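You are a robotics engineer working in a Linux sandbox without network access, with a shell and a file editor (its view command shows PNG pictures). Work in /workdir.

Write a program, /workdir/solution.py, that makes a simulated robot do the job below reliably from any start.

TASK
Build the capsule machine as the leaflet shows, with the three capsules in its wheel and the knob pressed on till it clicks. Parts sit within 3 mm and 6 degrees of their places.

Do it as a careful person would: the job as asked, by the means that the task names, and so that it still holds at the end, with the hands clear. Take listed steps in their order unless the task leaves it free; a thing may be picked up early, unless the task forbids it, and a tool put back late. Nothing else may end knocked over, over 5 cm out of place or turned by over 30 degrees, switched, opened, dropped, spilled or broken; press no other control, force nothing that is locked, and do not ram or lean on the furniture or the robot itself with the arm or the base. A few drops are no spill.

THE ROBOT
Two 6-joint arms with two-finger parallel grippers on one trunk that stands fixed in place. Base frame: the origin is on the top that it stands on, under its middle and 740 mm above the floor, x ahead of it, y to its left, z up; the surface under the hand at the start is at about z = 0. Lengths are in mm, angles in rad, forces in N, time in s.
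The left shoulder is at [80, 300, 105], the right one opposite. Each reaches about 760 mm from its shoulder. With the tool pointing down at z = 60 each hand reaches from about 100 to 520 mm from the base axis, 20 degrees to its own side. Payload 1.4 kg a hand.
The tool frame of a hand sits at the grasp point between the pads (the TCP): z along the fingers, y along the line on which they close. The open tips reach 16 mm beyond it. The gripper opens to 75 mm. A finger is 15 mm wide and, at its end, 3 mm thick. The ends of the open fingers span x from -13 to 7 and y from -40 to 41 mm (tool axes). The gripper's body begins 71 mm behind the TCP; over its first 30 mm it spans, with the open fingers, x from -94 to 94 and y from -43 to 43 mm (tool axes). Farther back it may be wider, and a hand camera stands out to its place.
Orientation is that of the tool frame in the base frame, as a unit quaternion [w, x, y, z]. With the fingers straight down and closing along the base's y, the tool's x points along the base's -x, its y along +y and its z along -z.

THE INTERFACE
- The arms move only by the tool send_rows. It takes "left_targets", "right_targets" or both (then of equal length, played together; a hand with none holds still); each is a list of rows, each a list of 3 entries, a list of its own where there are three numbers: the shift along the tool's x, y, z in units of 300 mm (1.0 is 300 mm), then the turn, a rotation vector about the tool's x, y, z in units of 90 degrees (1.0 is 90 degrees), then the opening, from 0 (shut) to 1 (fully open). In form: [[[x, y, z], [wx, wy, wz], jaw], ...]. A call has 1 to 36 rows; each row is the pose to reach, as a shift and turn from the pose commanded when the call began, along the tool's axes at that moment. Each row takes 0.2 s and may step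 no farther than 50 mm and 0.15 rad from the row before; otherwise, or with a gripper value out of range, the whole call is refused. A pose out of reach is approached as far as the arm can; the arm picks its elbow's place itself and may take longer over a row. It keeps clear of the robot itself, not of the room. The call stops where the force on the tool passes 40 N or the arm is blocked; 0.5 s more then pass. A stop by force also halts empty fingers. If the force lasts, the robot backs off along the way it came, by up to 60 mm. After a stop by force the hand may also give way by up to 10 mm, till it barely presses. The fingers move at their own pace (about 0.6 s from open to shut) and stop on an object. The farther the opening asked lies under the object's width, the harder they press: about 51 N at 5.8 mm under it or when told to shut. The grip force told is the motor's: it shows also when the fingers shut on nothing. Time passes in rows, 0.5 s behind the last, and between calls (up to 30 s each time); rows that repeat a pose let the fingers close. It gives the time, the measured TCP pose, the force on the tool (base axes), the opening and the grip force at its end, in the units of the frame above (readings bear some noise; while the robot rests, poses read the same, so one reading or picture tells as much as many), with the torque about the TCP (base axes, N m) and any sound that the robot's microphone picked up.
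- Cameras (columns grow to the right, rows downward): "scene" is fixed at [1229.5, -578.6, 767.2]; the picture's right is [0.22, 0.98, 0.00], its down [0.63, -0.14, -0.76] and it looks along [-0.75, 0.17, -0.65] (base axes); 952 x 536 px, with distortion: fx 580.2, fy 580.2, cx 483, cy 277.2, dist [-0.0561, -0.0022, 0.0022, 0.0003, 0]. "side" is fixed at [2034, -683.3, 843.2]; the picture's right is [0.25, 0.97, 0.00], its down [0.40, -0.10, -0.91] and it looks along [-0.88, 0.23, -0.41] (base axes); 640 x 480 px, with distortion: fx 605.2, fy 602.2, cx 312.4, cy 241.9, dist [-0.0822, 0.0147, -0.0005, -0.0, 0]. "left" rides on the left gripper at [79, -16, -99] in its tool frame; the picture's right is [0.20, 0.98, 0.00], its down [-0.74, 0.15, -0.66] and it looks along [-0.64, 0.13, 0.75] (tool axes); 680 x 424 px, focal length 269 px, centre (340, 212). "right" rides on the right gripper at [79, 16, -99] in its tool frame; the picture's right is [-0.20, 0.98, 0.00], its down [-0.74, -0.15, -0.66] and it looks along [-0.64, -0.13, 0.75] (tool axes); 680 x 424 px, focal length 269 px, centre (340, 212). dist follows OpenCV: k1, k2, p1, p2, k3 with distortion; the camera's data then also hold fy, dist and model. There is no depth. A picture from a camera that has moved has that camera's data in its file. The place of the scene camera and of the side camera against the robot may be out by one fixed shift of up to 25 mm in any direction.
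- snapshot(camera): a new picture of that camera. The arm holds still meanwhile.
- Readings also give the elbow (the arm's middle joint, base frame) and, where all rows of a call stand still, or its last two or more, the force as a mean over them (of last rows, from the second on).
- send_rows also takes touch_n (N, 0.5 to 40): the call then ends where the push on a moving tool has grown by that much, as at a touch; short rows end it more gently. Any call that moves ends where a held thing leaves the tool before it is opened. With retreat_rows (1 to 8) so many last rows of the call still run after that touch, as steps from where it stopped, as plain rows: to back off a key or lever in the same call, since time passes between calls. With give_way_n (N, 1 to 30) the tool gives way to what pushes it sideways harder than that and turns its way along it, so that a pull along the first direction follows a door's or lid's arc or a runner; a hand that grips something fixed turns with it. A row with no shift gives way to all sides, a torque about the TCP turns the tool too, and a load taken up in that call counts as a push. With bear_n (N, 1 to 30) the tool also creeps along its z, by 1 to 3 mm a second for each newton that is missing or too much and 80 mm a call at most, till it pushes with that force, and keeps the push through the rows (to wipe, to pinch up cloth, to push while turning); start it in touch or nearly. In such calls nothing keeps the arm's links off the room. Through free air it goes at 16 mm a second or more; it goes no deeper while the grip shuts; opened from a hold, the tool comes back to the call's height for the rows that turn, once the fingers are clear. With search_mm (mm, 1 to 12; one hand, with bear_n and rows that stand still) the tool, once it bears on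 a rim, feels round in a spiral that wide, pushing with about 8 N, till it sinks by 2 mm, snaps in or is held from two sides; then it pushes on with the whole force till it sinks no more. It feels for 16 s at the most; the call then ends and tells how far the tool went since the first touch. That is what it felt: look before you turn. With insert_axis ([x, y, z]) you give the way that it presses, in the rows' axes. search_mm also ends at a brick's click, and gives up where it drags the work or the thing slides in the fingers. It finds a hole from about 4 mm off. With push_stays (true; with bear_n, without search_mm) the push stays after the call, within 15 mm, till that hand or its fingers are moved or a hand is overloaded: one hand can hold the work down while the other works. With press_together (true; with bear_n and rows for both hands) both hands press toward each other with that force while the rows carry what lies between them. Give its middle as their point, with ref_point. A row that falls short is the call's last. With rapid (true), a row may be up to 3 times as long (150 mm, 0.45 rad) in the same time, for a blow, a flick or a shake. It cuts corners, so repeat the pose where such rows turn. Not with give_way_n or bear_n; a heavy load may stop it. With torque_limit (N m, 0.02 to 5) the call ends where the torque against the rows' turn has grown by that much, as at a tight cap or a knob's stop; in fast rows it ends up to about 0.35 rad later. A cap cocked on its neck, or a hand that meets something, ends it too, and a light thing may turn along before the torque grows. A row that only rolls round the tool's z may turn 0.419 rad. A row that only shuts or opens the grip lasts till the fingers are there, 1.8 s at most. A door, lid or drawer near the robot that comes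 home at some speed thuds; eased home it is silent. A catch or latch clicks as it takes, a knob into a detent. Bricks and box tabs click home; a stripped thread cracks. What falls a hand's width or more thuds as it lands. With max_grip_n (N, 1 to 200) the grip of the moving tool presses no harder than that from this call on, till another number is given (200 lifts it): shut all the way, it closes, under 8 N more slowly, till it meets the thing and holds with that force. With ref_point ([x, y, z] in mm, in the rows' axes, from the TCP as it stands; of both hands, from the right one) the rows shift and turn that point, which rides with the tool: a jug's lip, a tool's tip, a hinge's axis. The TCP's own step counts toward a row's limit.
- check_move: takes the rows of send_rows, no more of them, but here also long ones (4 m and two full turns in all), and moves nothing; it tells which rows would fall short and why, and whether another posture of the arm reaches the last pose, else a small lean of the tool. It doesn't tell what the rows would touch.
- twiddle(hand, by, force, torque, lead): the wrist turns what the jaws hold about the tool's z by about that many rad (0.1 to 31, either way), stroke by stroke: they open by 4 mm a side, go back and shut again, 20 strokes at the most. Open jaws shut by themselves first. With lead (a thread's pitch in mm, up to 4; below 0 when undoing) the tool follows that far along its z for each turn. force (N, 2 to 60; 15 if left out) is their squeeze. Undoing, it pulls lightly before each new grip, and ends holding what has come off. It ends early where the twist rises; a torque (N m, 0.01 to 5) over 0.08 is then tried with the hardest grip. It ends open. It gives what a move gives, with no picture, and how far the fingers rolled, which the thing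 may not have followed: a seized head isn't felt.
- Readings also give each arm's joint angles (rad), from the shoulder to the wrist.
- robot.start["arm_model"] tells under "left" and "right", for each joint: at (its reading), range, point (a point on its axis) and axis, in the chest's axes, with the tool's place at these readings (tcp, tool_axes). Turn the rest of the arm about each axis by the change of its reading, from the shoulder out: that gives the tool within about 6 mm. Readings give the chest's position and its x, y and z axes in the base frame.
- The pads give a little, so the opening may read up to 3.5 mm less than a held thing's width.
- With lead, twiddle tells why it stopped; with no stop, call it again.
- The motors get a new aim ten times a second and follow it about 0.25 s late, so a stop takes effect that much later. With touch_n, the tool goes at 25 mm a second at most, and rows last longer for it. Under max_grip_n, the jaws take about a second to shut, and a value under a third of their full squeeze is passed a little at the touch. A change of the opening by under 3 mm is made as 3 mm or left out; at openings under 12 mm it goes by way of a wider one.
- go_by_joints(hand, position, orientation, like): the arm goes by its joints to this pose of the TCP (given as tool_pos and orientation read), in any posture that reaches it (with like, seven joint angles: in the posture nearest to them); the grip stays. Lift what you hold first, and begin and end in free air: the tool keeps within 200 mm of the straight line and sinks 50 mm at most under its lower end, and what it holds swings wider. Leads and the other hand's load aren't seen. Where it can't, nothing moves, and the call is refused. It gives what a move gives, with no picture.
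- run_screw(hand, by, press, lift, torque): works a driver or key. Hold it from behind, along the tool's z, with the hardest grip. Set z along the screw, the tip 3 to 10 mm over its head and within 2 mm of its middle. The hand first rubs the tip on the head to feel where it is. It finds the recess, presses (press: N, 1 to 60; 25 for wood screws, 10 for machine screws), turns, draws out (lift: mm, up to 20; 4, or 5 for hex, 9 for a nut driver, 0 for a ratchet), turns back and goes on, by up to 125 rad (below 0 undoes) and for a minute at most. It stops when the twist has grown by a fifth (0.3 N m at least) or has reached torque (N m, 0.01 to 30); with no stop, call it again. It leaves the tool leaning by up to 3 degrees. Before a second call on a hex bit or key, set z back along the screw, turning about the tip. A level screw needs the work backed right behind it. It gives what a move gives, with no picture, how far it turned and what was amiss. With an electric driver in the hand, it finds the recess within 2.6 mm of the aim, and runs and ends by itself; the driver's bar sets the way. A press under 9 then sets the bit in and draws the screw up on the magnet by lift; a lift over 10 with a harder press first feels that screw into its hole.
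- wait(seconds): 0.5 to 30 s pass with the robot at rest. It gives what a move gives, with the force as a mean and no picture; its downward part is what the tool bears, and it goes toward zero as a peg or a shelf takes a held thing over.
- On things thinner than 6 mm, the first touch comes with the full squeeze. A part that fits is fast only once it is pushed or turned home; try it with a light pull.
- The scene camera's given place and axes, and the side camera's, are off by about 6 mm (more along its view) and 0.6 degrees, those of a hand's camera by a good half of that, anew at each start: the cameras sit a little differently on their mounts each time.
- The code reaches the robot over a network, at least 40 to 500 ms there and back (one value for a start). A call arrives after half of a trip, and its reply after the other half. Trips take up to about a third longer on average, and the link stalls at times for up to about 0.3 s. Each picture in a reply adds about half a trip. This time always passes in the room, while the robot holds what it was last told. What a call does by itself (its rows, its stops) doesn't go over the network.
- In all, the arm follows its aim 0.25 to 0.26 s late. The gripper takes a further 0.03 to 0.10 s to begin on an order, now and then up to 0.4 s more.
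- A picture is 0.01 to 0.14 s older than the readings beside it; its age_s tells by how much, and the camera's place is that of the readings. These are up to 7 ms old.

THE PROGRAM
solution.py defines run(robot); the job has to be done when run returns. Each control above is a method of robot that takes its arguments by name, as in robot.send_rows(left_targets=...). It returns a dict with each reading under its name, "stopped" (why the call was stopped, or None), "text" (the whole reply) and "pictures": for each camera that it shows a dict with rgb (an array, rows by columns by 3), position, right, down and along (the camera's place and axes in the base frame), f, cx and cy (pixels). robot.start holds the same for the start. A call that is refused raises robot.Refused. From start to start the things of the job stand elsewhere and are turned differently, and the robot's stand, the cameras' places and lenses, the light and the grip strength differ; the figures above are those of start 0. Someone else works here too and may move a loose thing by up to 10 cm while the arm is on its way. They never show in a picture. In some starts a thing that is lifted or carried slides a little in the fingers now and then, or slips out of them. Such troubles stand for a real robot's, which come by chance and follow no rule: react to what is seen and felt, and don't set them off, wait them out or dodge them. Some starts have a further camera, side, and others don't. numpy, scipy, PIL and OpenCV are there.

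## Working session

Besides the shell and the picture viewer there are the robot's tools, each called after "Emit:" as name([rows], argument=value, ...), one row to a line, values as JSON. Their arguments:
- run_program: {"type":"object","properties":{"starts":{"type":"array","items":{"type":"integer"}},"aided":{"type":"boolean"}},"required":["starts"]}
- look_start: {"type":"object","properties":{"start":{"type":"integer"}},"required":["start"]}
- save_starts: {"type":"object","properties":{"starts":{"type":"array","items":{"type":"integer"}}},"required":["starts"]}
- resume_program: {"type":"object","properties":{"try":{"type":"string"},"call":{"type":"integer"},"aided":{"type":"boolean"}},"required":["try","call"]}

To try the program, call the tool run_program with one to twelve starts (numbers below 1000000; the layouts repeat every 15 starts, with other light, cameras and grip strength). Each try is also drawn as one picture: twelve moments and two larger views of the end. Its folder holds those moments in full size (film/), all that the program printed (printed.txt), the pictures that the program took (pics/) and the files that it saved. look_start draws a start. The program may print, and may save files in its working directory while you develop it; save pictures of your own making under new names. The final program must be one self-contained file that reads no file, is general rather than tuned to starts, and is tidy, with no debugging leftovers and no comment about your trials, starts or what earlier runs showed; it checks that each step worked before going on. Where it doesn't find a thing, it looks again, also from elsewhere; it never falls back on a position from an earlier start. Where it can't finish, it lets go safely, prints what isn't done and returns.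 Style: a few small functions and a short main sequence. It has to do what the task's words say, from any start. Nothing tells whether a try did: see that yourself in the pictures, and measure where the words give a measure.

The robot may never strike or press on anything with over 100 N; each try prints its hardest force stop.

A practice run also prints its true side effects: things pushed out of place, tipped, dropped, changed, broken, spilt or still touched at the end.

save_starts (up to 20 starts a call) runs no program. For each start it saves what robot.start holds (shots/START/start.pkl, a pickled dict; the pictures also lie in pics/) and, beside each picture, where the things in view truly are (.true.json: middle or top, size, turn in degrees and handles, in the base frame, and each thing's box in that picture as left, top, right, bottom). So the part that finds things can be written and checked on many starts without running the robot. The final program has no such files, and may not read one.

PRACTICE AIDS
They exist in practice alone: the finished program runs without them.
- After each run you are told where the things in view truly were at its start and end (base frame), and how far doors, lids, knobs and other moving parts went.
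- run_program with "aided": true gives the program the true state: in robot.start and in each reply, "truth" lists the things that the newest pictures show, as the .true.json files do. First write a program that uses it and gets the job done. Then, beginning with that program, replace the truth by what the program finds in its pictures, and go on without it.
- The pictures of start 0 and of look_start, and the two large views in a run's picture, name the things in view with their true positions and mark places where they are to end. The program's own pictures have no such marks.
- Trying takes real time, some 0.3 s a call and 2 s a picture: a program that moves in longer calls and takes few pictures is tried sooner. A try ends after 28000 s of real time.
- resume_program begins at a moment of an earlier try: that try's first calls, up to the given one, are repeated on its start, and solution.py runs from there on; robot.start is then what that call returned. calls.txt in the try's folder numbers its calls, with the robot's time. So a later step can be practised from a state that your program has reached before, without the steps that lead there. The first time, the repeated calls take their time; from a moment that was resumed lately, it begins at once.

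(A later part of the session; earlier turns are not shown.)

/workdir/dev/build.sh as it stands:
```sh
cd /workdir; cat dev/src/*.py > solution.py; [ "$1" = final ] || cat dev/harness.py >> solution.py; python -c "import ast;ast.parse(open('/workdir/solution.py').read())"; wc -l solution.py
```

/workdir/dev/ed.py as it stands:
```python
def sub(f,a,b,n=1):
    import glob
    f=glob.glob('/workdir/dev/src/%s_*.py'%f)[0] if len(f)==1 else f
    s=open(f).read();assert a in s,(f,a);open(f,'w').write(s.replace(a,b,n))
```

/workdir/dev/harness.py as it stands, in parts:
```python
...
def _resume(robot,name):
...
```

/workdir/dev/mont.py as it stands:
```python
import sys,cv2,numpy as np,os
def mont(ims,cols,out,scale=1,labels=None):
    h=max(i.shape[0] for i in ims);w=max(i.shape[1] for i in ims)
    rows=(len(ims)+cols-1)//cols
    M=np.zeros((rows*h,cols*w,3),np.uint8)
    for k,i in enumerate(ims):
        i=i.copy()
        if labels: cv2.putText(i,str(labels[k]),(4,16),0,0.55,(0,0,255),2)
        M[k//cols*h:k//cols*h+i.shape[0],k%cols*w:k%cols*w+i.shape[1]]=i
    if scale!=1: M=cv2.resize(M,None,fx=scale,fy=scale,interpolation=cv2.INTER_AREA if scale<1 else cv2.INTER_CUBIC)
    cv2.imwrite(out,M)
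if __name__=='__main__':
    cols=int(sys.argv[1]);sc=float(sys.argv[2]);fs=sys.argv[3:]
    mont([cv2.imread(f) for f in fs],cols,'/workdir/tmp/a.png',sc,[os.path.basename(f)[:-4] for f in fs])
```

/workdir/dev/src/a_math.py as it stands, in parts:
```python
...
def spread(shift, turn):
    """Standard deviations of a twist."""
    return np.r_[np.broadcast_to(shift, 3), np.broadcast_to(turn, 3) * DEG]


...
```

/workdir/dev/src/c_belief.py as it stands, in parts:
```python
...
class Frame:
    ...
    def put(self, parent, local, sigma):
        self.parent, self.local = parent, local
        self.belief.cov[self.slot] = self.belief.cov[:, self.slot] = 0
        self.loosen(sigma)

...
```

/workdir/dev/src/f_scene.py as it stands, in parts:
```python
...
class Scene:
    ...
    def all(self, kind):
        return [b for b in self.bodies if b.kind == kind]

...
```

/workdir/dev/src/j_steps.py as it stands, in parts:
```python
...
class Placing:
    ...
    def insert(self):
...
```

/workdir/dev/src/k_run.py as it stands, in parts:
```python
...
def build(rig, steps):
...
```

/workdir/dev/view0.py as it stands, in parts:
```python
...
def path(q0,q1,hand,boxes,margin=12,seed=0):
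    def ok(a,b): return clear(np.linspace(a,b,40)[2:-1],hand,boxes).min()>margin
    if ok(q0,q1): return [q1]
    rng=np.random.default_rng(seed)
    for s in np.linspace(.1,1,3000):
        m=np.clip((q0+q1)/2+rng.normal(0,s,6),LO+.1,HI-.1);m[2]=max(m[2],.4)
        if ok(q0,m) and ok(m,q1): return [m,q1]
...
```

```bash
cd /workdir && cat dev/src/d_arm.py; cat dev/lg.sh dev/L.sh; ls runs/018_start6/*.pkl | grep /c; bash dev/lg.sh 018_start6 | tail -40
```

```text
# ---------------------------------------------------------------- the arms

LOW = np.array([-2.583, -1.536, 0.52, -1.536, -1.536, -2.059])
HIGH = np.array([2.583, 2.059, 3.054, 1.48, 1.536, 2.059])
JOINT_AXES = np.array([Z, Y, Y, Y, X, Z])
JOINT_SHIFTS = np.array([(0, 0, 0), (20, 0, 0), (0, 0, 264), (-60, 0, 245), (0, 0, 74), (0, 0, 0)])
TO_TCP = pose((44, 0, 166.2))
MASSES = [(1.24, (0, 0, 132)), (0.85, (-30, 0, 122)), (0.46, (0, 0, 37)), (0.35, (0, 0, 10)), (0.6, (5, 0, 65))]
STIFFNESS = np.array([80, 80, 80, 10, 10, 10]) * 1000.0
JOINT_DOUBT = np.array([[1.7] * 6, [0, 0.15, 0.15, 1, 1, 1], [0.2, 0.15, 0.15, 0.3, 0.3, 0.4]]) * DEG
DEAD_BAND = np.array([0.04, 0.04, 0.05, 0.1, 0.1, 0.15]) * DEG


def chain(q):
    """Poses of the six links and of the TCP, from the foot of the arm."""
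    links = [pose(JOINT_SHIFTS[j], q[..., j, None] * JOINT_AXES[j]) for j in range(6)] + [TO_TCP]
    return np.stack(list(itertools.accumulate(links, np.matmul)), -3)


def chain_angles(T):
    """Joint angles that bring the TCP to T; out of reach, the elbow comes out below its range."""
    wrist = T[..., :3, 3] - T[..., :3, :3] @ TO_TCP[:3, 3]
    heading = np.arctan2(wrist[..., 1], wrist[..., 0])
    M = about(Z, -heading) @ T
    pitch = (np.arctan2(M[..., 0, 2], M[..., 2, 2]) + 1) % (2 * np.pi) - 1
    out = np.hypot(wrist[..., 0], wrist[..., 1]) - 20 - 74 * np.sin(pitch)
    rise = wrist[..., 2] - 74 * np.cos(pitch)
    fore = np.hypot(60, 245)
    bend = np.arccos(np.clip((out ** 2 + rise ** 2 - 264 ** 2 - fore ** 2) / (2 * 264 * fore), -1, 1))
    shoulder = np.arctan2(out, rise) - np.arctan2(fore * np.sin(bend), 264 + fore * np.cos(bend))
    elbow = bend + np.arctan2(60, 245)
    return np.stack([heading, shoulder, elbow, pitch - shoulder - elbow,
                     -np.arcsin(np.clip(M[..., 1, 2], -1, 1)), np.arctan2(M[..., 1, 0], M[..., 1, 1])], -1)


def joint_torques(links, point, force):
    """Torques (N mm) that a force at a point puts on the joints."""
    axes = np.einsum('...jik,jk->...ji', links[..., :6, :3, :3], JOINT_AXES)
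    return (np.cross(point[..., None, :] - links[..., :6, :3, 3], force) * axes).sum(-1)


def weight_torques(q):
    """Torques (N m) of the arm's own weight."""
    links, total = chain(q), 0
    for j, (mass, middle) in enumerate(MASSES, 1):
        point = links[..., j, :3, :] @ np.r_[middle, 1]
        total = total + joint_torques(links, point, -9.81e-3 * mass * Z) * (np.arange(6) <= j)
    return total


def slack(q):
    """How far the joints are from the ends of their ranges."""
    return np.minimum(q - LOW, HIGH - q).min(-1)


def balls(a, b, radius, count):
    return np.c_[np.linspace(a, b, count), np.full(count, radius)]


LINK_BALLS = [
    balls((0, 0, -60), (10, 0, 0), 45, 2),
    np.vstack([balls((0, 0, 50), (0, 0, 210), 36, 5), balls((0, -15, 264), (0, 15, 264), 42, 2)]),
    np.vstack([balls((-55, 0, 35), (-60, 0, 200), 34, 5), balls((-60, -12, 245), (-60, 12, 245), 38, 2)]),
    np.vstack([balls((-85, 0, 74), (-50, 0, 74), 35, 2), balls((-45, 0, 30), (-45, 0, 30), 36, 1)]),
    balls((0, 0, -5), (0, 0, 40), 37, 2)]
PALM_BALLS = np.vstack([np.c_[mesh(np.linspace(-82, 2, 5), (-32, -11, 11, 32), [-85]), np.full(20, 17)],
                        balls((-10, 0, -132), (60, 11, -108), 9, 6), balls((81, 15, -102), (81, 15, -102), 17, 1)])
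FINGER_BALLS = np.vstack([balls((x0 - t, t, z), (x1 + t, t, z), t, n) for x0, x1, z, t, n in (
    (6.5, -6, 14, 1.6, 3), (7.5, -11, 6, 2, 3), (9, -17, -2, 2.5, 4), (10, -25, -12, 3, 4), (11, -32, -23, 4.5, 4),
    (12, -40, -35, 6.5, 4), (14, -52, -50, 9, 4), (15, -94, -70, 10, 6))])
LINKS = sum(map(len, LINK_BALLS))


def hand_balls(opening, side):
    finger = FINGER_BALLS + [0, opening / 2, 0, 0]
    return np.vstack([PALM_BALLS * [1, side, 1, 1], finger, finger * [1, -1, 1, 1]])


class Arm(Frame):
    """The flange as the joints place it. Its state is the error of the joints' readings: a fixed part,
    a part that grows with the load, and a part that changes as the joints move."""

    def __init__(self, belief, hand):
        self.hand, self.side = hand, 1 if hand == 'right' else -1
        self.home = pose((60, -300 * self.side, 105))
        self.foot = Frame(belief, None, self.home, spread([7, 7, 3], 0.5))
        super().__init__(belief, self.foot, sigma=JOINT_DOUBT.ravel())
        self.tool = Frame(belief, self, sigma=spread(3, 1))
        self.eye = Frame(belief, self.tool)
        self.fingers = [Body(belief, 'finger', shape) for shape in FINGERS]
        self.errors, self.q, self.held = np.zeros((3, 6)), np.zeros(6), None
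        self.command, self.jaw, self.claims = None, 75, []
        self.way, self.sag, self.extra = np.zeros((3, 6))
        self.band = np.array([0.3, 0.15, 0.85, 0.8, 0.55, 0.5]) * DEG

    def read(self, reply):
        angles, s = reply[self.hand + '_joint angles'], self.side
        q = np.array([s * angles[0], angles[1], angles[3], angles[4], s * (angles[5] - np.pi / 2), s * angles[6]])
        self.forget(np.exp(-np.abs(q - self.q) / 0.25 - norm(q - self.q) / 1.5))
        self.q, self.load = q, weight_torques(q)
        self.opening = reply[self.hand + '_opening']
        self.correct(np.zeros(18))
        for finger, side in zip(self.fingers, (1, -1)):
            finger.parent, finger.local = self.tool, pose(side * self.opening / 2 * Y)

    def forget(self, keep):
        rows, cov = slice(self.slot.stop - 6, self.slot.stop), self.belief.cov
        self.errors[2] *= keep
        cov[rows] *= np.reshape(keep, (-1, 1))
        cov[:, rows] *= keep
        cov[rows, rows] += np.diag((1 - keep ** 2) * JOINT_DOUBT[2] ** 2)

    def error(self, load):
        return self.errors[0] + self.errors[1] * load + self.errors[2]

    def correct(self, step):
        self.errors += step.reshape(3, 6)
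        self.link_poses = chain(self.q + self.error(self.load))
        self.local = self.link_poses[6]

    def basis(self):
        links = inv(self.local) @ self.link_poses[:6]
        axes = np.einsum('jik,jk->ji', links[:, :3, :3], JOINT_AXES)
        J = np.c_[np.cross(links[:, :3, 3], axes), axes].T
        return np.c_[J, J * self.load, J]

    def friction(self, q):
        """How far each joint's command must lead to move it."""
        return self.band + np.abs(weight_torques(q)) * [0, 0.135 * DEG, 0, 0, 0, 0]

    def commands(self, path, push):
        """Commands that take the joints along a path, in spite of sag, friction, the load and a downward push."""
        at, commands = self.q, []
        caution = 0.25 * (np.abs(path[-1] - at).max() < 0.06)
        for q, friction in zip(path, self.friction(path)):
            moves = np.abs(q - at) > DEAD_BAND
            way = np.where(moves, np.sign(q - at), self.way)
            self.extra = np.where(way == self.way, self.extra, -caution * way * friction)
            self.way, at = way, np.where(moves, q, at)
            commands.append(q + self.sag + way * friction + self.extra)
        links = chain(path)
        point = (links[:, 6] @ (self.held.local if self.held else np.eye(4)))[:, :3, 3]
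        force = np.multiply.outer((PINCHES[self.held.kind].weight if self.held else 0) - push, Z)
        return np.clip(commands + joint_torques(links, point, force) / STIFFNESS, LOW - 0.03, HIGH + 0.05)

    def learn(self, start, goal):
        """Draw the lesson from how far a free move has missed its goal."""
        miss = np.clip(goal - self.q, -1.5 * DEG, 1.5 * DEG)
        moved = np.abs(self.q - start) > DEAD_BAND / 2
        lasting = 0.15 * moved * (self.extra + miss)
        self.extra += miss - 2 * lasting + 0.12 * self.way * self.friction(goal) * ~moved * (miss * self.way > DEAD_BAND)
        self.sag = np.clip(self.sag + lasting, -2 * DEG, 2 * DEG)
        self.band = np.clip(self.band + lasting * self.way, -0.3 * DEG, 2 * DEG)

    def links(self, q):
        """Where the links and the tool truly are at these readings."""
        links = self.foot.local @ chain(q + self.error(weight_torques(q)))
        links[..., 6, :, :] = links[..., 6, :, :] @ self.tool.local
        return links

    def solve(self, T):
        """The readings at which the tool truly is at T."""
        q = chain_angles(inv(self.foot.local) @ T @ inv(self.tool.local))
        return np.where(q[..., 2:3] > 0.25, q - self.error(weight_torques(q - self.errors[0])), -9)

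    def outline(self, links=None, opening=None, load=None):
        """Balls (centres, radii) that cover the links, the hand and its load, in this order."""
        links = self.links(self.q) if links is None else links
        hand = hand_balls(self.opening if opening is None else opening, self.side)
        if load:
            hand = np.vstack([hand, np.pad(carry(load.local, load.shape.skin), ((0, 0), (0, 1)))])
        sets = LINK_BALLS + [hand]
        centres = [carry(links[..., j, :, :], part[:, :3]) for j, part in zip((0, 1, 2, 3, 4, 6), sets)]
        return np.concatenate(centres, -2), np.vstack(sets)[:, 3]
#!/bin/bash
# lg.sh RUN [from-view] [pattern]: condensed log
grep -v "   move\|   fit\|   fingers\|] view" /workdir/runs/$1/log.txt | awk -v n=${2:-0} '{v=substr($0,2,3)+0} v>=n || substr($0,1,1)!="["' | grep "${3:-.}" | sed -E 's/^\[ *([0-9]+) c *([0-9]+) t *([0-9]+) cpu *([0-9]+)\]/\1,\2/; s/-0\.0/0/g; s/\b0\.0\b/0/g; s/  +/ /g' | cut -c1-${W:-150}
#!/bin/bash
awk -v a=$2 -v b=$3 '{v=substr($0,2,3)+0} v>=a && v<=b' /workdir/runs/$1/log.txt | grep "${4:-.}" | grep -v "\['stops so" | sed -E 's/^\[[^]]*\] +//; s/ +/ /g; s/-0\.0/0/g' | cut -c1-${W:-130}
runs/018_start6/c1401.pkl
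runs/018_start6/c1448.pkl
runs/018_start6/c1499.pkl
runs/018_start6/c1551.pkl
runs/018_start6/c1619.pkl
runs/018_start6/c1678.pkl
runs/018_start6/c1691.pkl
404,1713 find pane3 False 
405,1715 find pane3 False 
406,1717 find pane3 False 
407,1722 find pane3 False 
408,1726 find pane3 False 
409,1729 find pane3 False 
410,1734 find pane3 False 
411,1736 find pane3 False 
412,1738 find pane3 False 
413,1743 find pane3 False 
414,1746 find pane3 False 
415,1749 find pane3 False 
416,1754 find pane3 False 
417,1756 find pane3 True 353.2 -311.7 0 0 0 139.9
417,1756 TROUBLE no grip brings the pane to its place
417,1756 Traceback (most recent call last):
 File "solution.py", line 1785, in run
 try: globals().get('dev_run',_run)(robot)
 ~~~~~~~~~~~~~~~~~~~~~~~~~~~~~^^^^^^^
 File "<string>", line 3, in dev_run
 File "solution.py", line 1667, in build
 advance(rig, empty)
 ~~~~~~~^^^^^^^^^^^^
 File "solution.py", line 1704, in new
 def new(*a,**k): return f(old,*a,**k)
 ~^^^^^^^^^^^^
 File "solution.py", line 1761, in _
 _dump('c%03d.pkl'%_S['calls'],rig.scene,S={k:_S[k] for k in('n','calls','clock')});log('ADVANCE',seats[0].kind);return old(rig,seats)
 ~~~^^^^^^^^^^^
 File "solution.py", line 1656, in advance
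 plan = plan_move(scene, [b for b in scene.all(seats[0].kind) if not b.seat], seats)
 File "solution.py", line 1704, in new
 def new(*a,**k): return f(old,*a,**k)
 ~^^^^^^^^^^^^
 File "solution.py", line 1758, in _
 p=old(sc,bodies,seats);log('PLAN',_name(sc,p.body),p.arm.hand,'merit %.0f'%p.merit,'tilt %.0f'%(np.arccos(-p.grip[2,2])/DEG),'grip',p.grip[:3,3].roun
 File "solution.py", line 1242, in plan_move
 raise Trouble(f'no grip brings the {body.kind} to its place')
<run_path>.Trouble: no grip brings the pane to its place
417,1756 END rss 295
```

```bash
cd /workdir && cat dev/ed.py && python - <<'E'
import sys; sys.path.insert(0,'dev')
from ed import sub
sub('j',"lateral = 12 if body.kind == 'capsule' else 2.6","lateral = dict(capsule=12, ramp=2.6).get(body.kind, 5)")
E
cat > dev/hooks.py <<'E'
def dev_run(robot):
    rig,steps=_resume(robot,'018_start6/c1678')
    sc=rig.scene
    for s in steps[6]:
        if not any(b.seat is s for b in sc.bodies):
            b=[b for b in sc.all('pane') if not b.seat][0]; b.seat=s; b.put(sc.housing,s.place,spread(0.5,0.5))
    build(rig,steps[7:])
E
bash dev/build.sh; sed -n 1,3p runs/018_start6/calls.txt; grep -n "^16[67][0-9]\|^1680" runs/018_start6/calls.txt | cut -c1-120 | tail -12; bash dev/lg.sh 018_start6 385 | head -12
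```

```text
def sub(f,a,b,n=1):
    import glob
    f=glob.glob('/workdir/dev/src/%s_*.py'%f)[0] if len(f)==1 else f
    s=open(f).read();assert a in s,(f,a);open(f,'w').write(s.replace(a,b,n))
1796 solution.py
1 0.9 s go_by_joints
2 1.7 s go_by_joints
3 3.5 s snapshot
1669:1669 2381.5 s snapshot
1670:1670 2381.9 s snapshot
1671:1671 2383.1 s send_rows
1672:1672 2383.9 s send_rows
1673:1673 2384.9 s send_rows
1674:1674 2387.5 s send_rows
1675:1675 2387.6 s snapshot
1676:1676 2388.2 s snapshot
1677:1677 2389.9 s send_rows
1678:1678 2392.5 s send_rows
1679:1679 2392.7 s snapshot
1680:1680 2394.1 s send_rows
385,1642 GRASP off -0.4 -0.1 1.4 0 -0.4 0.3 -> -1.1 -0.1 1.7 0.1 -0.4 0.1 open 3.3 51.4
388,1651 WATCH pane -3.5 -0.5 105.9 -0.2 -0.9 0.5 | m84 TRUE 68.6 68.9 0 yaw -90.0
390,1655 WATCH pane -1.0 0.7 91.7 0.2 0.2 -0.1 | m84 TRUE -2.0 2.2 91.0 yaw 0
390,1668 SINK pane 0.2 -1.0 0.2 -0.2 0 -0.1 | m84 
392,1670 WATCH pane -0.6 -0.6 0.4 -0.2 0 0 | m84 TRUE -2.1 0.8 0 yaw 0
394,1676 TROUBLE the pane does not sit in its place
394,1676 RELEASE pane 2.6 -0.1 -0.3 0.2 0.4 -0.1 | m84 TRUE -1.4 0.1 0 yaw 0
394,1678 ADVANCE pane
395,1679 PLAN pane3 right merit 50 tilt 40 grip [ 0. 0. 66.] to housing 68.0 0 80.0 0 0 90.0
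398,1689 TROUBLE the pane is not where it was
398,1691 ADVANCE pane
400,1693 find pane3 False 
```

Emit:
resume_program(try="018_start6", call=1678, aided=true)

```text
start 6: the program ran to its end; ended at 2498 s after 81 calls; force stops 0; side effects: none; picture: runs/019_start6/film.png
truly, at the start (base frame, mm): machine housing middle [408.0, -230.0, 54.0], turned 140.0 degrees; capsule ramp middle [340.0, -41.0, 20.0], turned 151.0 degrees; catch cup middle [207.0, 82.0, 14.0], turned -138.0 degrees; deck plate middle [502.0, -441.0, 14.0], turned 133.0 degrees; dosing wheel middle [648.0, -659.0, 59.0], turned -91.0 degrees; prize capsule middle [729.0, -432.0, 15.0], turned 101.0 degrees; prize capsule middle [463.0, -568.0, 15.0], turned -141.0 degrees; prize capsule middle [549.0, -587.0, 15.0], turned -113.0 degrees; grooved post middle [261.0, -22.0, 47.0], turned 143.0 degrees; window pane middle [253.0, -92.0, 52.0], turned 140.0 degrees; grooved post middle [90.0, 13.0, 47.0], turned 133.0 degrees; window pane middle [221.0, -130.0, 52.0], turned 140.0 degrees; grooved post middle [35.0, -149.0, 47.0], turned 141.0 degrees; window pane middle [188.0, -169.0, 52.0], turned 140.0 degrees; grooved post middle [135.0, 46.0, 47.0], turned 120.0 degrees; window pane middle [156.0, -207.0, 52.0], turned 140.0 degrees
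truly, at the end (base frame, mm): machine housing middle [412.0, -229.0, 54.0], turned 139.0 degrees; capsule ramp middle [422.0, -219.0, 30.0], turned 139.0 degrees; catch cup middle [463.0, -171.0, 20.0], turned 139.0 degrees; deck plate middle [394.0, -251.0, 86.0], turned 139.0 degrees; dosing wheel middle [394.0, -252.0, 139.0], turned -50.0 degrees; prize capsule middle [729.0, -432.0, 15.0], turned 101.0 degrees; prize capsule middle [421.0, -274.0, 95.0], turned 38.0 degrees; prize capsule middle [362.0, -273.0, 95.0], turned -38.0 degrees; grooved post middle [489.0, -245.0, 127.0], turned 49.0 degrees; window pane middle [438.0, -201.0, 122.0], turned 139.0 degrees; grooved post middle [399.0, -348.0, 127.0], turned -41.0 degrees; window pane middle [444.0, -296.0, 122.0], turned -131.0 degrees; grooved post middle [297.0, -258.0, 127.0], turned 138.0 degrees; window pane middle [348.0, -304.0, 122.0], turned 139.0 degrees; grooved post middle [386.0, -155.0, 127.0], turned 50.0 degrees; machine roof middle [394.0, -252.0, 173.0], turned 139.0 degrees
```

```bash
cd /workdir && bash dev/lg.sh 019_start6 | tail -40
```

```text
394,1678 ADVANCE lid
395,1679 PLAN lid right merit 48 tilt 40 grip [-4. 4. 22.] to housing 0 0 164.0 0 0 -90.0
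399,1701 GRASP off -1.4 -0.1 0 -0.1 -0.3 0 -> -1.8 0.1 0.1 0 -0.3 0 open 30.3 50.7
402,1709 WATCH lid 3.0 0 55.1 -0.7 -0.2 0.7 | m34 
404,1714 WATCH lid -0.2 -0.9 42.2 -0.1 -0.1 -0.3 | m34 
404,1722 SINK lid 0.2 -1.1 -0.1 -0.3 -0.2 0 | m34 
406,1724 WATCH lid 0.5 -1.0 0.2 0 -0.1 0.1 | m34 
408,1730 RELEASE lid 0.6 -0.3 0.3 0 -0.2 0.2 | m34 
408,1730 ADVANCE knob
409,1731 PLAN knob right merit 46 tilt 32 grip [-4. -1. 20.] to housing 0 0 182.0 0 0 -150.0
410,1736 TROUBLE the knob is not where it was
410,1738 ADVANCE knob
412,1740 find knob True 580.4 -165.1 0 0 0 -43.5
412,1740 PLAN knob right merit 46 tilt 32 grip [-4. -1. 20.] to housing 0 0 182.0 0 0 -150.0
413,1746 TROUBLE the knob is not where it was
413,1748 ADVANCE knob
415,1750 find knob True 580.5 -165.2 0 0 0 45.7
415,1750 PLAN knob right merit 46 tilt 32 grip [-2. 4. 20.] to housing 0 0 182.0 0 0 -75.0
418,1759 TROUBLE the knob is not where it was
418,1759 Traceback (most recent call last):
 File "solution.py", line 1785, in run
 try: globals().get('dev_run',_run)(robot)
 ~~~~~~~~~~~~~~~~~~~~~~~~~~~~~^^^^^^^
 File "<string>", line 7, in dev_run
 File "solution.py", line 1667, in build
 advance(rig, empty)
 ~~~~~~~^^^^^^^^^^^^
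 File "solution.py", line 1704, in new
 def new(*a,**k): return f(old,*a,**k)
 ~^^^^^^^^^^^^
 File "solution.py", line 1761, in _
 _dump('c%03d.pkl'%_S['calls'],rig.scene,S={k:_S[k] for k in('n','calls','clock')});log('ADVANCE',seats[0].kind);return old(rig,seats)
 ~~~^^^^^^^^^^^
 File "solution.py", line 1658, in advance
 pick(rig, plan.arm, plan.body, plan.grip)
 ~~~~^^^^^^^^^^^^^^^^^^^^^^^^^^^^^^^^^^^^^
 File "solution.py", line 1502, in pick
 raise Trouble(f'the {body.kind} is not where it was')
<run_path>.Trouble: the knob is not where it was
418,1759 END rss 222
```

View /workdir/runs/019_start6/film.png

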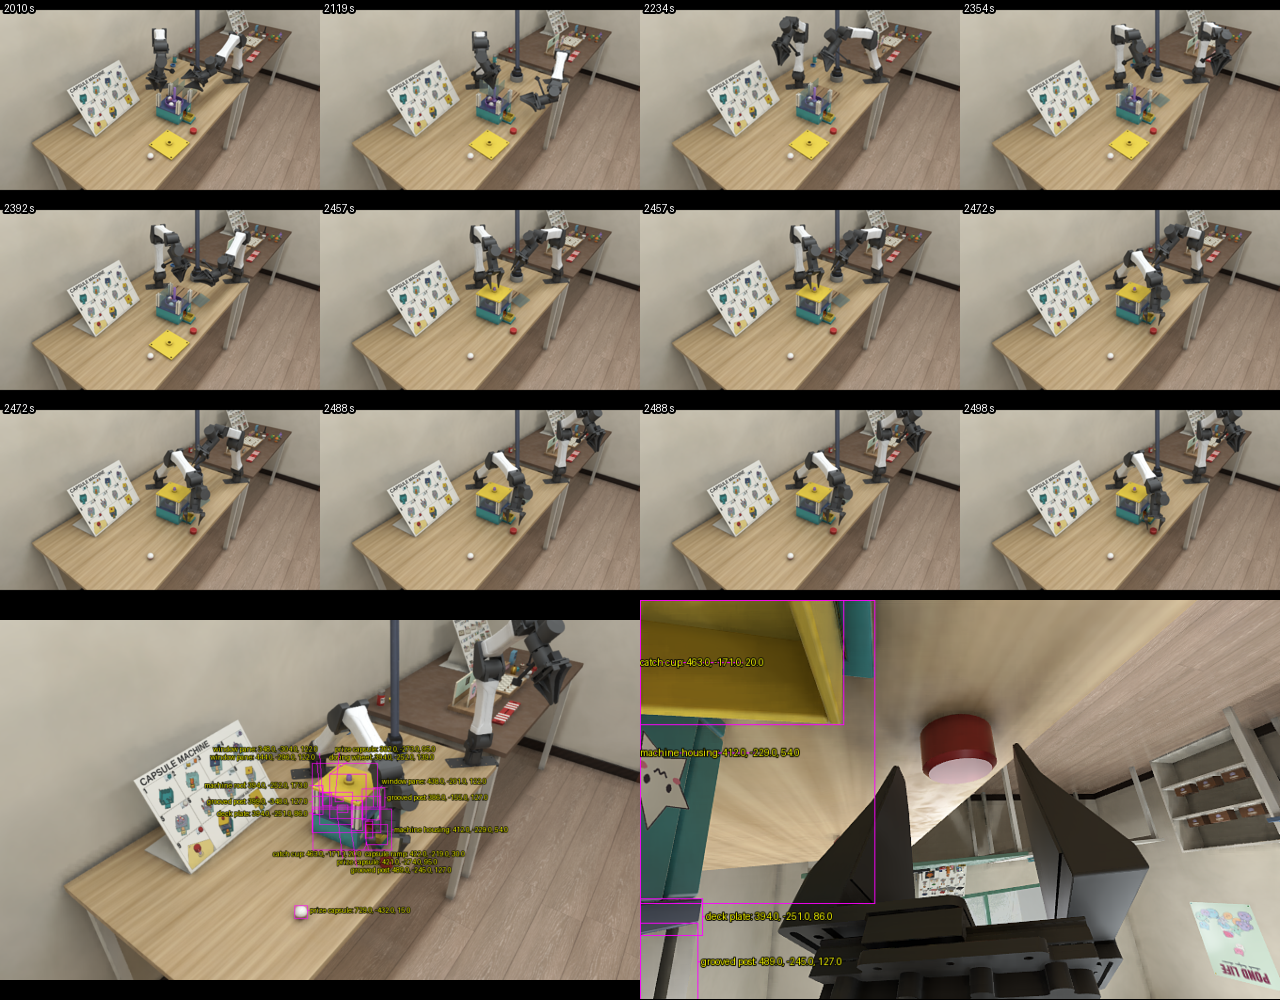

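```bash
cd /workdir && cat dev/src/e_vision.py; bash dev/L.sh 019_start6 409 418 'fit\|view'; sed -n 1,30p dev/show.py
```

```text
# ---------------------------------------------------------------- pictures

WOOD = np.array([0.14, -0.27])
HUES = dict(teal=(186, 28, 0.25), blue=(118, 26, 0.1), purple=(56, 26, 0.2), yellow=(-81, 13, 0.5),
            orange=(-53, 13, 0.46), red=(-5, 24, 0.42))
PALE = dict(ivory=(0.21, 1.1), snow=(0.1, 1.16))


def soft_step(value):
    return np.clip(value + 0.5, 0, 1)


def likeness(tone, colour):
    """How much tones (log red/green, log blue/green, brightness) look like a colour, from 0 to 1."""
    a, b, bright = np.moveaxis(tone, -1, 0)
    strength = np.hypot(a, b)
    if colour in PALE:
        most, least = PALE[colour]
        return soft_step((most - strength) / (0.35 * most)) * soft_step((bright - least) / 0.2)
    if colour == 'dark':
        return soft_step((0.62 - bright) / 0.15)
    if colour == 'glass':
        green = soft_step((0.1 - np.abs(a + 0.02)) / 0.04) * soft_step((0.09 - np.abs(b + 0.18)) / 0.04)
        return np.maximum(green, 0.55 * soft_step((0.88 - bright) / 0.1))
    hue, width, least = HUES[colour]
    off = np.abs((np.arctan2(b, a) / DEG - hue + 180) % 360 - 180)
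    return soft_step((width - off) / 8) * soft_step((strength - least) / (0.3 * least))


def sample(image, pixels):
    flat = pixels.reshape(-1, 2).astype(np.float32)
    padded = np.pad(flat, ((0, -len(flat) % 1000 or 1000), (0, 0))).reshape(-1, 1000, 2)
    values = cv2.remap(image, padded, None, cv2.INTER_LINEAR, borderMode=cv2.BORDER_REPLICATE)
    return values.reshape(-1, *image.shape[2:])[:len(flat)].reshape(pixels.shape[:-1] + image.shape[2:])


def camera_pose(picture):
    axes = np.array([picture['right'], picture['down'], picture['along']]).T
    return pose(picture['position'], Rotation.from_matrix(axes).as_rotvec())


class View:
    """A picture, the frame it was taken from, and the parts of the robot that stood in it."""

    def __init__(self, picture, frame, arms, levels):
        self.frame, self.dist = frame, picture.get('dist')
        self.focal = np.array([picture['f'], picture.get('fy', picture['f'])])
        self.centre = np.array([picture['cx'], picture['cy']]) - 0.5
        self.size = np.array(picture['rgb'].shape[1::-1])
        rgb = picture['rgb'].astype(np.float32)
        log = np.log(cv2.GaussianBlur(rgb, (0, 0), 0.8) + 8)
        self.tone = np.dstack([log[..., 0] - log[..., 1], log[..., 2] - log[..., 1], np.exp(log.mean(2)) - 8])
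        top = carry(inv(frame.world), table_grid(12))
        wood = sample(self.tone, self.project(top[self.shows(top)]))
        wood = wood[(np.abs(wood[:, :2] - WOOD) < [0.12, 0.14]).all(1)]
        if len(wood) > 600:
            levels.append(np.median(wood, 0))
        level = np.median(levels or [np.r_[WOOD, 135]], 0)
        self.tone -= np.r_[level[:2] - WOOD, 0].astype(np.float32)
        self.tone[..., 2] /= levels[-1][2] if len(wood) > 600 else level[2]
        mix = np.array([[1 / 3, 1 / 3, 1 / 3], [1.2, -1.2, 0], [0, -1.2, 1.2]], np.float32)
        self.contrast = cv2.transform(cv2.GaussianBlur(rgb, (0, 0), 0.6), mix)
        self.grain = float(np.median(norm(self.contrast[::5, 1:] - self.contrast[::5, :-1], axis=2)))
        self.hands, self.balls = [], []
        for arm in arms:
            self.hands += [(f.shape, f.seen_from(frame)) for f in arm.fingers]
            self.hands.append((SHAPES['palm'], arm.tool.seen_from(frame)))
            centres, radii = arm.outline()
            centres = carry(inv(frame.world), centres)
            own = norm(arm.eye.seen_from(frame)[:3, 3]) < 10
            count = LINKS + (0 if own else len(PALM_BALLS))
            self.balls.append(np.c_[centres, radii + 2][:count])
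        self.balls = np.vstack(self.balls)

    def project(self, points):
        p = points[..., :2] / np.maximum(points[..., 2:], 1e-3)
        if self.dist is not None:
            k1, k2, p1, p2, k3 = self.dist
            r2 = np.minimum((p * p).sum(-1, keepdims=True), 1.5)
            p = p * (1 + r2 * (k1 + r2 * (k2 + r2 * k3)) + 2 * p @ [[p2], [p1]]) + r2 * [p2, p1]
        return p * self.focal + self.centre

    def shows(self, points):
        pixels = self.project(points)
        return (points[..., 2] > 20) & ((pixels > 3) & (pixels < self.size - 4)).all(-1)

    def cast(self, rays, scene):
        """Depth, normal and colour of the first opaque thing along each ray."""
        along = rays @ self.balls[:, :3].T
        inside = self.balls[:, 3] ** 2 - (self.balls[:, :3] ** 2).sum(1) + along ** 2
        depth = np.where((inside > 0) & (along > 0), along - np.sqrt(np.abs(inside)), np.inf).min(1)
        normal, colour = np.zeros_like(rays), np.full(len(rays), None)
        for shape, T in scene:
            origin, local = -T[:3, 3] @ T[:3, :3], rays @ T[:3, :3]
            if shape.colour == 'glass' or not len(rays_near(origin, local, shape.bounds)):
                continue
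            for solid in shape.solids:
                k = rays_near(origin, local, solid)
                if len(k):
                    t, n = solid.cast(origin, local[k])
                    first = t < depth[k]
                    depth[k[first]], normal[k[first]] = t[first], n[first] @ T[:3, :3].T
                    colour[k[first]] = solid.colour
        return depth, normal, colour

    def outline(self, targets, others, count=500):
        """Visible edge points of the targets, with their normals in the picture and the colours on both sides."""
        rows = []
        for shape, T in targets:
            e = shape.edges
            pitch = max(norm(T[:3, 3]), 100) / self.focal[0] * 2.5
            e = e[np.arange(len(e)) * 0.618034 % 1 < e[:, 12] / pitch]
            points, turned = carry(T, e[:, :3]), e[:, 3:12].reshape(-1, 3, 3) @ T[:3, :3].T
            facing = np.einsum('nij,nj->ni', turned, unit(points))
            crease = ((e[:, 6:9] * e[:, 9:12]).sum(1) < 0.87) & (shape.colour != 'glass')
            keep = self.shows(points) & (np.abs(facing[:, 0]) < 0.96) & (crease | (facing[:, 1] * facing[:, 2] < 0))
            inward = np.sign(np.cross(turned[:, 0], points) @ carry(T, shape.bounds.middle[None])[0])
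            rows.append(np.c_[points, turned[:, 0] * np.where(inward < 0, 1, -1)[:, None],
                              np.full(len(e), shape.colour == 'glass')][keep])
        rows = np.vstack(rows)
        rows = rows[np.arange(len(rows)) * 0.414214 % 1 < count / max(len(rows), 1)]
        points, glass = rows[:, :3], rows[:, 6] > 0
        normals = unit(self.project(points + 0.1 * rows[:, 3:6]) - self.project(points))[:, ::-1] * [1, -1]
        aside = np.c_[normals, np.zeros(len(points))] * 1.2 / self.focal[0] * points[:, 2:]
        hits = self.cast(unit(np.vstack([points, points - aside, points + aside])), targets + others)
        depth, normal, colour = (np.reshape(h, (3, len(points)) + h.shape[1:]) for h in hits)
        beyond = np.minimum(depth, 1e5) - norm(points, axis=1)
        touch = 8 * points[:, 2] / self.focal[0] + 1
        real = (colour[1] != colour[2]) | ((normal[1] * normal[2]).sum(1) < 0.85) | (np.ptp(beyond[1:], axis=0) > 2 * touch)
        keep = (beyond[0] > -0.4) & (beyond[1:].min(0) > -touch) & (glass | real & (beyond[1:].min(0) < touch))
        return points[keep], normals[keep], np.where(glass, [['glass'], [None]], colour[1:]).T[keep]

    def edge_profiles(self, points, normals, colours, reach, mercy):
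        """Along each normal, in half pixels: the strength and the exact place of the edges there."""
        t = np.arange(-2 * reach - 4, 2 * reach + 5, dtype=np.float32) / 2
        line = self.project(points)[:, None] + normals[:, None] * t[:, None]
        rows = [sample(self.contrast, line + k * normals[:, None, ::-1] * [1, -1]) for k in (-1.2, 0, 1.2)]
        across = norm(np.gradient(sum(rows) / 3, axis=1), axis=2) * 2
        sideways = norm(rows[2] - rows[0], axis=2) / 2.4
        strength = np.maximum(across - self.grain, 0) / (across + 4 + self.grain)
        strength *= across ** 2 / (across ** 2 + 2 * sideways ** 2 + 0.1)
        tone = sample(self.tone, line)
        for colour in set(colours.ravel()) & {*HUES, 'dark', 'snow'}:
            k = np.nonzero((colours == colour).any(1))[0]
            like = likeness(tone[k], colour)
            for side, shift in enumerate((3, -3)):
                beside = np.roll(like, shift, 1)
                strength[k] *= np.where((colours[k, side] == colour)[:, None], mercy + (1 - mercy) * beside, 1 - 0.7 * beside)
        shaded = (colours == 'shade') @ [1, -1]
        rising = (np.roll(tone[..., 2], -2, 1) - np.roll(tone[..., 2], 2, 1)) * shaded[:, None]
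        strength *= np.where(shaded[:, None], np.clip(rising / 0.08, 0.05, 1), 1)
        k = np.nonzero(colours[:, 0] == 'glass')[0]
        tinge = np.abs(tone[k, :, 0] + 0.1) + 0.4 * np.abs(tone[k, :, 1] + 0.08)
        strength[k] = np.sqrt(strength[k]) * np.clip((np.roll(tinge, -3, 1) - np.roll(tinge, 3, 1)) / 0.06, 0.05, 1)
        before, after = np.roll(across, 1, 1), np.roll(across, -1, 1)
        strength *= (across >= before) & (across > after) & (np.abs(t) <= reach)
        place = t + np.clip(0.25 * (before - after) / np.minimum(before - 2 * across + after, -1e-6), -0.25, 0.25)
        return strength.astype(np.float32), place.astype(np.float32)


def rays_near(origin, rays, solid):
    to = solid.middle - origin
    return np.nonzero(to @ to - (rays @ to) ** 2 < solid.half @ solid.half + 0.1)[0]


class Match:
    """Fits a rigid group of shapes to the edges of a view, from a pose and its covariance."""
    STRAY = 0.1

    def __init__(self, view, group, others, T, doubt):
        self.view, self.group, self.others, self.start = view, group, others, T
        self.mercy = 0.3 if norm(T[:3, 3]) < 300 else 0.1
        values, vectors = np.linalg.eigh(doubt * 1.5 + np.diag(spread(0.1, 0.05) ** 2))
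        self.root = vectors * np.sqrt(np.abs(values))
        self.guess, self.quality, self.count, self.score = np.zeros(6), 0, 0, -np.inf
        for wide in (True, False):
            if not self.linearise(wide):
                return
            self.search() if wide else self.settle()

    def linearise(self, wide):
        view = self.view
        self.pose = T = self.start @ untwist(self.root @ self.guess)
        points, normals, colours = view.outline([(s, T @ L) for s, L in self.group], self.others, 350 if wide else 700)
        self.count = len(points)
        if self.count < 12:
            return False
        pixels = view.project(points)
        slope = np.stack([((view.project(points + 0.01 * a) - pixels) * normals).sum(1) * 100 for a in T[:3, :3].T], 1)
        self.slopes = np.c_[slope, np.cross(carry(inv(T), points), slope)]
        self.J = self.slopes @ self.root
        self.blur = np.quantile(norm(self.J, axis=1), 0.8)
        self.reach = int(np.clip(2.5 * self.blur + 3, 4, 60)) if wide else 5
        self.strength, self.place = view.edge_profiles(points, normals, colours, self.reach, self.mercy)
        self.weight = min(1, 60 / self.count)
        return True

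    def attraction(self, guesses, width):
        """For each guess and edge point: how well an edge agrees, and how far off it lies."""
        kernel = np.exp(-0.5 * (np.arange(-int(6 * width), int(6 * width) + 1) / 2 / width) ** 2)[None]
        shift = (guesses - self.guess) @ self.J.T
        cell = np.clip(np.rint(2 * shift).astype(int) + 2 * self.reach + 4, 0, 4 * self.reach + 8)
        mass, moment = (cv2.filter2D(m, -1, kernel, borderType=cv2.BORDER_CONSTANT)[np.arange(self.count), cell]
                        for m in (self.strength, self.strength * self.place))
        mass = np.maximum(mass, 1e-4)
        return mass, moment / mass - shift

    def scores(self, guesses, width):
        mass = np.minimum(self.attraction(guesses, width)[0], 1)
        return self.weight * np.log1p(mass / self.STRAY).sum(1) - 0.5 * (guesses ** 2).sum(1)

    def improve(self, guesses, width):
        mass, off = self.attraction(guesses, width)
        weights = mass / (mass + 3 * self.STRAY) * self.weight / (0.6 * width) ** 2
        normal = (self.J.T * weights[:, None]) @ self.J + np.eye(6)
        return guesses + np.linalg.solve(normal, ((weights * off) @ self.J - guesses)[..., None])[..., 0]

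    def search(self):
        width = np.clip(0.25 * self.blur, 1.2, 6)
        guesses = RANDOM.normal(size=(int(np.clip(150 * self.blur, 100, 1500)), 6))
        guesses[0] = 0
        guesses = guesses[np.argsort(-self.scores(guesses, width))[:int(np.clip(6 * self.blur, 6, 40))]]
        for w in np.geomspace(width, 1, 8):
            guesses = self.improve(guesses, w)
        self.guess = guesses[self.scores(guesses, 1).argmax()]

    def settle(self):
        guess = self.guess[None]
        for width in (1.5, 1.2, 1, 0.8, 0.7, 0.7):
            guess = self.improve(guess, width)
        (mass,), (off,) = self.attraction(guess, 0.7)
        weights = mass / (mass + 3 * self.STRAY) * self.weight / 0.5 ** 2
        self.pose = self.start @ untwist(self.root @ guess[0])
        self.information = (self.slopes.T * weights) @ self.slopes
        self.pull = self.slopes.T @ (weights * off)
        self.quality = np.mean(mass / (mass + self.STRAY))
        self.surprise = norm(guess)
        self.score = self.quality - 0.004 * self.surprise ** 2
view scene
fit v409 housing True q0.57 n163 s0.4 | 0 0 0.0 0 0 0
fit v409 knob True q0.85 n48 s1.1 | 0.0 0.0 0.0 0 0 0
fit v409 knob True q0.85 n48 s1.1 | 0.0 0.0 0.0 0 0 0
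fit v409 capsule2 True q0.73 n32 s0.2 | 0 0.0 0 0.0 0.0 0.0
view right
fit v410 housing True q0.62 n234 s2.0 | 0.3 0.2 -1.4 0.0 -0.3 -0.3
view scene
fit v411 housing True q0.58 n137 s0.3 | 0 0 0.0 0 0 0.0
fit v411 capsule2 True q0.73 n32 s0.3 | 0 0.0 0 0.0 0.0 0.0
view scene
fit v412 housing True q0.57 n137 s0.2 | 0 0 0.0 0 0 0
view right
fit v413 housing True q0.66 n186 s2.4 | 0.4 1.0 -0.2 0.1 -0.4 0.1
view scene
fit v414 housing True q0.55 n145 s0.3 | 0 0 0.0 0 0 0
fit v414 capsule2 True q0.74 n32 s0.3 | 0 0.0 0 0.0 0.0 0.0
view scene
fit v415 housing True q0.55 n145 s0.3 | 0 0 0.0 0 0 0
view right
view right
fit v417 housing True q0.55 n210 s3.1 | 2.8 2.2 0.1 0.5 -0.5 -0.5
fit v417 knob True q0.52 n118 s3.2 | 4.5 -0.9 1.2 -0.2 -0.2 -0.1
view right
fit v418 housing True q0.55 n241 s4.1 | 1.3 -0.7 -1.1 -0.1 -0.3 0
fit v418 knob False q0.49 n105 s2.1 | 0 0.0 0.0 0.0 0 0
"""show.py run cols scale n[:x0,y0,w,h][o] ...  ('o' = overlay of the state before the next view)"""
exec(open('/workdir/dev/lib.py').read())
os.chdir('/workdir/tmp')
def after(run,n):
    sc,cam,p=loadview(run,n);v=sc.new_view(cam,p)
    try:
        d=_load('/workdir/runs/%s/v%03d.pkl'%(run,n+1));s2=d['scene'];v.frame=d['frames'][-1]
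        held={a.hand:a.held for a in s2.arms.values()}
        if np.allclose([a.q for a in sc.arms.values()],[a.q for a in s2.arms.values()],atol=1e-3): return s2,v,p['rgb']
    except Exception: pass
    sc,cam,p=loadview(run,n);v=sc.new_view(cam,p)
    if cam!='scene' and not sc.arms[cam].held: sc.fit_fingers(v,sc.arms[cam])
    H=[a.held for a in sc.arms.values() if a.held];sc.settle_view(v,H)
    for b in H: sc.fit(v,b)
    return sc,v,p['rgb']
if __name__=='__main__':
    run,cols,scale=sys.argv[1],int(sys.argv[2]),float(sys.argv[3]);ims=[];lab=[]
    for a in sys.argv[4:]:
        if a.startswith('0') and '_' in a: run=a;continue
        o=a.endswith('o');a=a.rstrip('o');n=int(a.split(':')[0])
        if o: sc,v,rgb=after(run,n);K=known(sc,v);im=overlay(rgb,v,K+v.hands,scale,range(len(K))) if 1 else 0
        else: rgb=loadview(run,n)[2]['rgb'];im=cv2.resize((255*(rgb[...,::-1]/255.)**.8).astype(np.uint8),None,fx=scale,fy=scale,interpolation=cv2.INTER_CUBIC if scale>1 else cv2.INTER_AREA)
        if ':' in a: x,y,w,h=[int(int(k)*scale) for k in a.split(':')[1].split(',')];im=im[y:y+h,x:x+w]
        ims.append(im);lab.append(n)
    mont(ims,cols,'/workdir/tmp/a.png',1,lab)
```

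```bash
cd /workdir && python dev/show.py 019_start6 4 2.4 410:280,110,130,110 410:280,110,130,110o 418:270,100,130,110 418:270,100,130,110o 406:250,100,130,110 406:380,100,130,110 407:280,100,130,110 408:280,130,130,110
```

```text
(no output)
```

View /workdir/tmp/a.png

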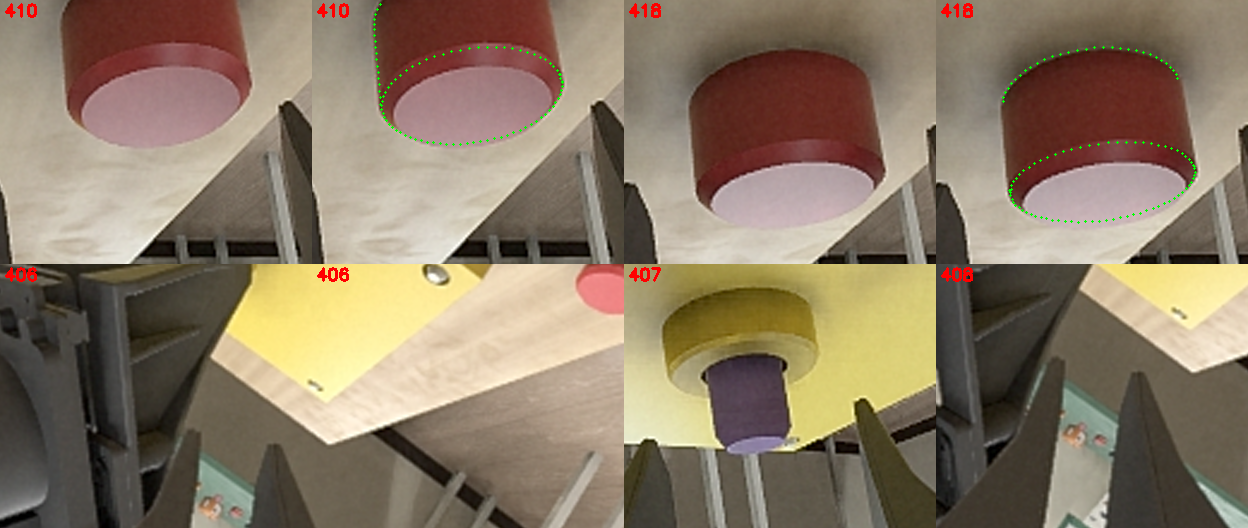

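```bash
cd /workdir && cat dev/refit.py dev/lib.py; grep -h -i -A12 '"name": "[^"]*knob' shots/*/pics/*.true.json | head -30; grep -ho '"name": "[^"]*"' shots/*/pics/*.true.json | sort | uniq -c
```

```text
exec(open('/workdir/dev/show.py').read().split("if __name__")[0])
def collect(runs,kind,pick=lambda sc,b,v:True,least=40,most=24):
    out=[]
    for run,ns in runs:
        for n in ns:
            try: sc,v,rgb=after(run,n)
            except Exception as e: continue
            for b in sc.all(kind):
                if b.known and sc.prominence(v,b)>least and pick(sc,b,v):
                    m=sc.match(v,b)
                    if m.quality>0.5 and m.count>60:
                        others=v.hands+[(o.shape,o.seen_from(v.frame)) for o in sc.known() if o is not b]
                        out.append([v,others,m.pose,run,n])
    print(len(out),'views');return [out[i] for i in np.unique(np.linspace(0,len(out)-1,most).astype(int))]
def score(shape,V,sig=spread(1.5,0.5),upd=False):
    t=0
    for e in V:
        v,others,T=e[:3];RANDOM.bit_generator.state=np.random.default_rng(1).bit_generator.state
        m=Match(v,[(shape,np.eye(4))],others,T,np.diag(sig**2))
        if m.count>=12:
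            t+=m.scores(m.guess[None]*0+np.linalg.solve(m.root,twist(inv(m.start)@m.pose))[None],0.7)[0]/m.weight/m.count
            if upd: e[2]=m.pose
    return t/len(V)
def tune(build,P,V,steps=(-1.2,-.6,0,.6,1.2),rounds=2,only=None):
    for r in range(rounds):
        for k in only or P:
            s=[score(build({**P,k:P[k]+d}),V) for d in steps];c=np.polyfit(steps,s,2);i=int(np.argmax(s))
            d=np.clip(-c[1]/2/c[0],steps[0],steps[-1]) if c[0]<0 else steps[i]
            P[k]=round(P[k]+d,2);print(k,P[k],np.round((np.array(s)-max(s))*1000),flush=True)
        print('score',score(build(P),V,upd=True))
    return P
import glob,os,pickle,json,sys,time
os.environ.setdefault('OPENBLAS_NUM_THREADS','1')
for _f in sorted(glob.glob('/workdir/dev/src/*.py')): exec(compile(open(_f).read(),_f,'exec'))
sys.path.insert(0,'/workdir/dev')
from mont import mont
np.set_printoptions(precision=2,suppress=True,linewidth=170)
NAME={'machine housing':'housing','capsule ramp':'ramp','catch cup':'cup','deck plate':'deck','dosing wheel':'wheel','prize capsule':'capsule','grooved post':'post','window pane':'pane'}
def truthparts(tr):
    P=[]
    for t in tr:
        n=NAME.get(t['name'],t['name']);T=about(Z,t['yaw']*DEG,[*t['centre'][:2],t['foot_top_z'][0]])
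        if n=='housing': T=T@pose((0,30,0))
        P.append([n,T])
    return P
def overlay(rgb,view,scene,sc=2,only=None):
    im=cv2.resize((255*(rgb[...,::-1]/255.)**.8).astype(np.uint8),None,fx=sc,fy=sc,interpolation=cv2.INTER_CUBIC)
    for i,b in enumerate(scene):
        if only is not None and i not in only: continue
        try: p,_,_=view.outline([b],scene[:i]+scene[i+1:],1500)
        except ValueError: continue
        for x,y in (view.project(p)+.5)*sc-.5: cv2.circle(im,(int(round(x)),int(round(y))),1 if sc>=2 else 0,(255,0,255) if b[0].colour not in('purple','red') else (0,255,0),-1)
    return im
def load(s):
    st=pickle.load(open(f'/workdir/shots/{s}/start.pkl','rb'))
    tr=truthparts(json.load(open(f'/workdir/shots/{s}/pics/000_scene.true.json'))['things'])
    return st,tr
def errs(sc,tr):
    B=[b for b in sc.known() if b.kind in('housing','deck','wheel')]
    A=np.array([b.world[:2,3] for b in B]);Tt=np.array([[T for n,T in tr if n==b.kind][0][:2,3] for b in B])
    a,b=A-A.mean(0),Tt-Tt.mean(0);ang=np.arctan2((a[:,0]*b[:,1]-a[:,1]*b[:,0]).sum(),(a*b).sum())
    G=pose([*Tt.mean(0),0])@about(Z,ang)@pose([*-A.mean(0),0]);o={}
    for b in sc.known():
        c=[twist(inv(T)@G@b.world) for n,T in tr if n==b.kind]
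        if c:
            e=min(c,key=lambda e:norm(e[:2]));p=PERIOD.get(b.kind,360)
            o[b]=(norm(e[:2]),(e[5]/DEG+p/2)%p-p/2 if p else 0)
    return o,G
def truescene(s):
    st,tr=load(s);sc=Scene(st);v=sc.new_view('scene',st['pictures']['scene'])
    used=[]
    for n,T in tr:
        b=[b for b in sc.all(n) if not b.known][0];b.rest(T,.3,.3)
    for k in('deck','wheel','housing','ramp','cup')*2: sc.fit(v,sc.all(k)[0])
    return st,tr,sc,v
def fullscene(s):
    st,tr=load(s);sc=Scene(st);v=sc.new_view('scene',st['pictures']['scene'])
    for n,T in tr:
        if n!='pane': b=[b for b in sc.all(n) if not b.known][0];b.rest(T,.3,.3)
    P=[T for n,T in tr if n=='pane'];R=P[0].copy();R[:3,3]=np.mean([T[:3,3] for T in P],0)*[1,1,0];sc.rack.rest(R,.3,.3)
    for k in('deck','wheel','housing','ramp','cup')*2: sc.fit(v,sc.all(k)[0])
    for k in('lid','leaflet','knob'): sc.find(sc.all(k)[0],[v])
    return st,tr,sc,v
LAYOUTS=[0,1,2,33,4,5,6,7,8,9,10,11,12,13,14]
exec(open('/workdir/dev/harness.py').read())
def loadview(run,n,fingers=True):
    d=_load(glob.glob('/workdir/runs/%s/v%03d.pkl'%(run,n))[0]);p=d['picture'];p['rgb']=cv2.imdecode(p['rgb'],-1)
    return d['scene'],d['camera'],p

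def runtruth(run):
    return load(run.split('start')[1])[1]
def replay(run,upto=None):
    """Scene after the survey, with its views rebuilt."""
    sc=_load('/workdir/runs/%s/survey.pkl'%run)['scene']
    frames=sc.spare[-len(glob.glob('/workdir/runs/%s/v*.pkl'%run)):];sc.spare=sc.spare[:-len(frames)];rgbs=[]
    for n,fr in enumerate(frames,1):
        s0,cam,p=loadview(run,n);v=s0.new_view(cam,p)
        if cam!='scene': s0.fit_fingers(v,s0.arms[cam])
        v.frame=fr;v.n=n;v.rgb=p['rgb'];sc.views.append(v)
    return sc
def known(sc,v): return [(b.shape,b.seen_from(v.frame)) for b in sc.known()]
    132 "name": "capsule ramp"
    132 "name": "catch cup"
    132 "name": "deck plate"
    132 "name": "dosing wheel"
    528 "name": "grooved post"
    132 "name": "machine housing"
    396 "name": "prize capsule"
    528 "name": "window pane"
```

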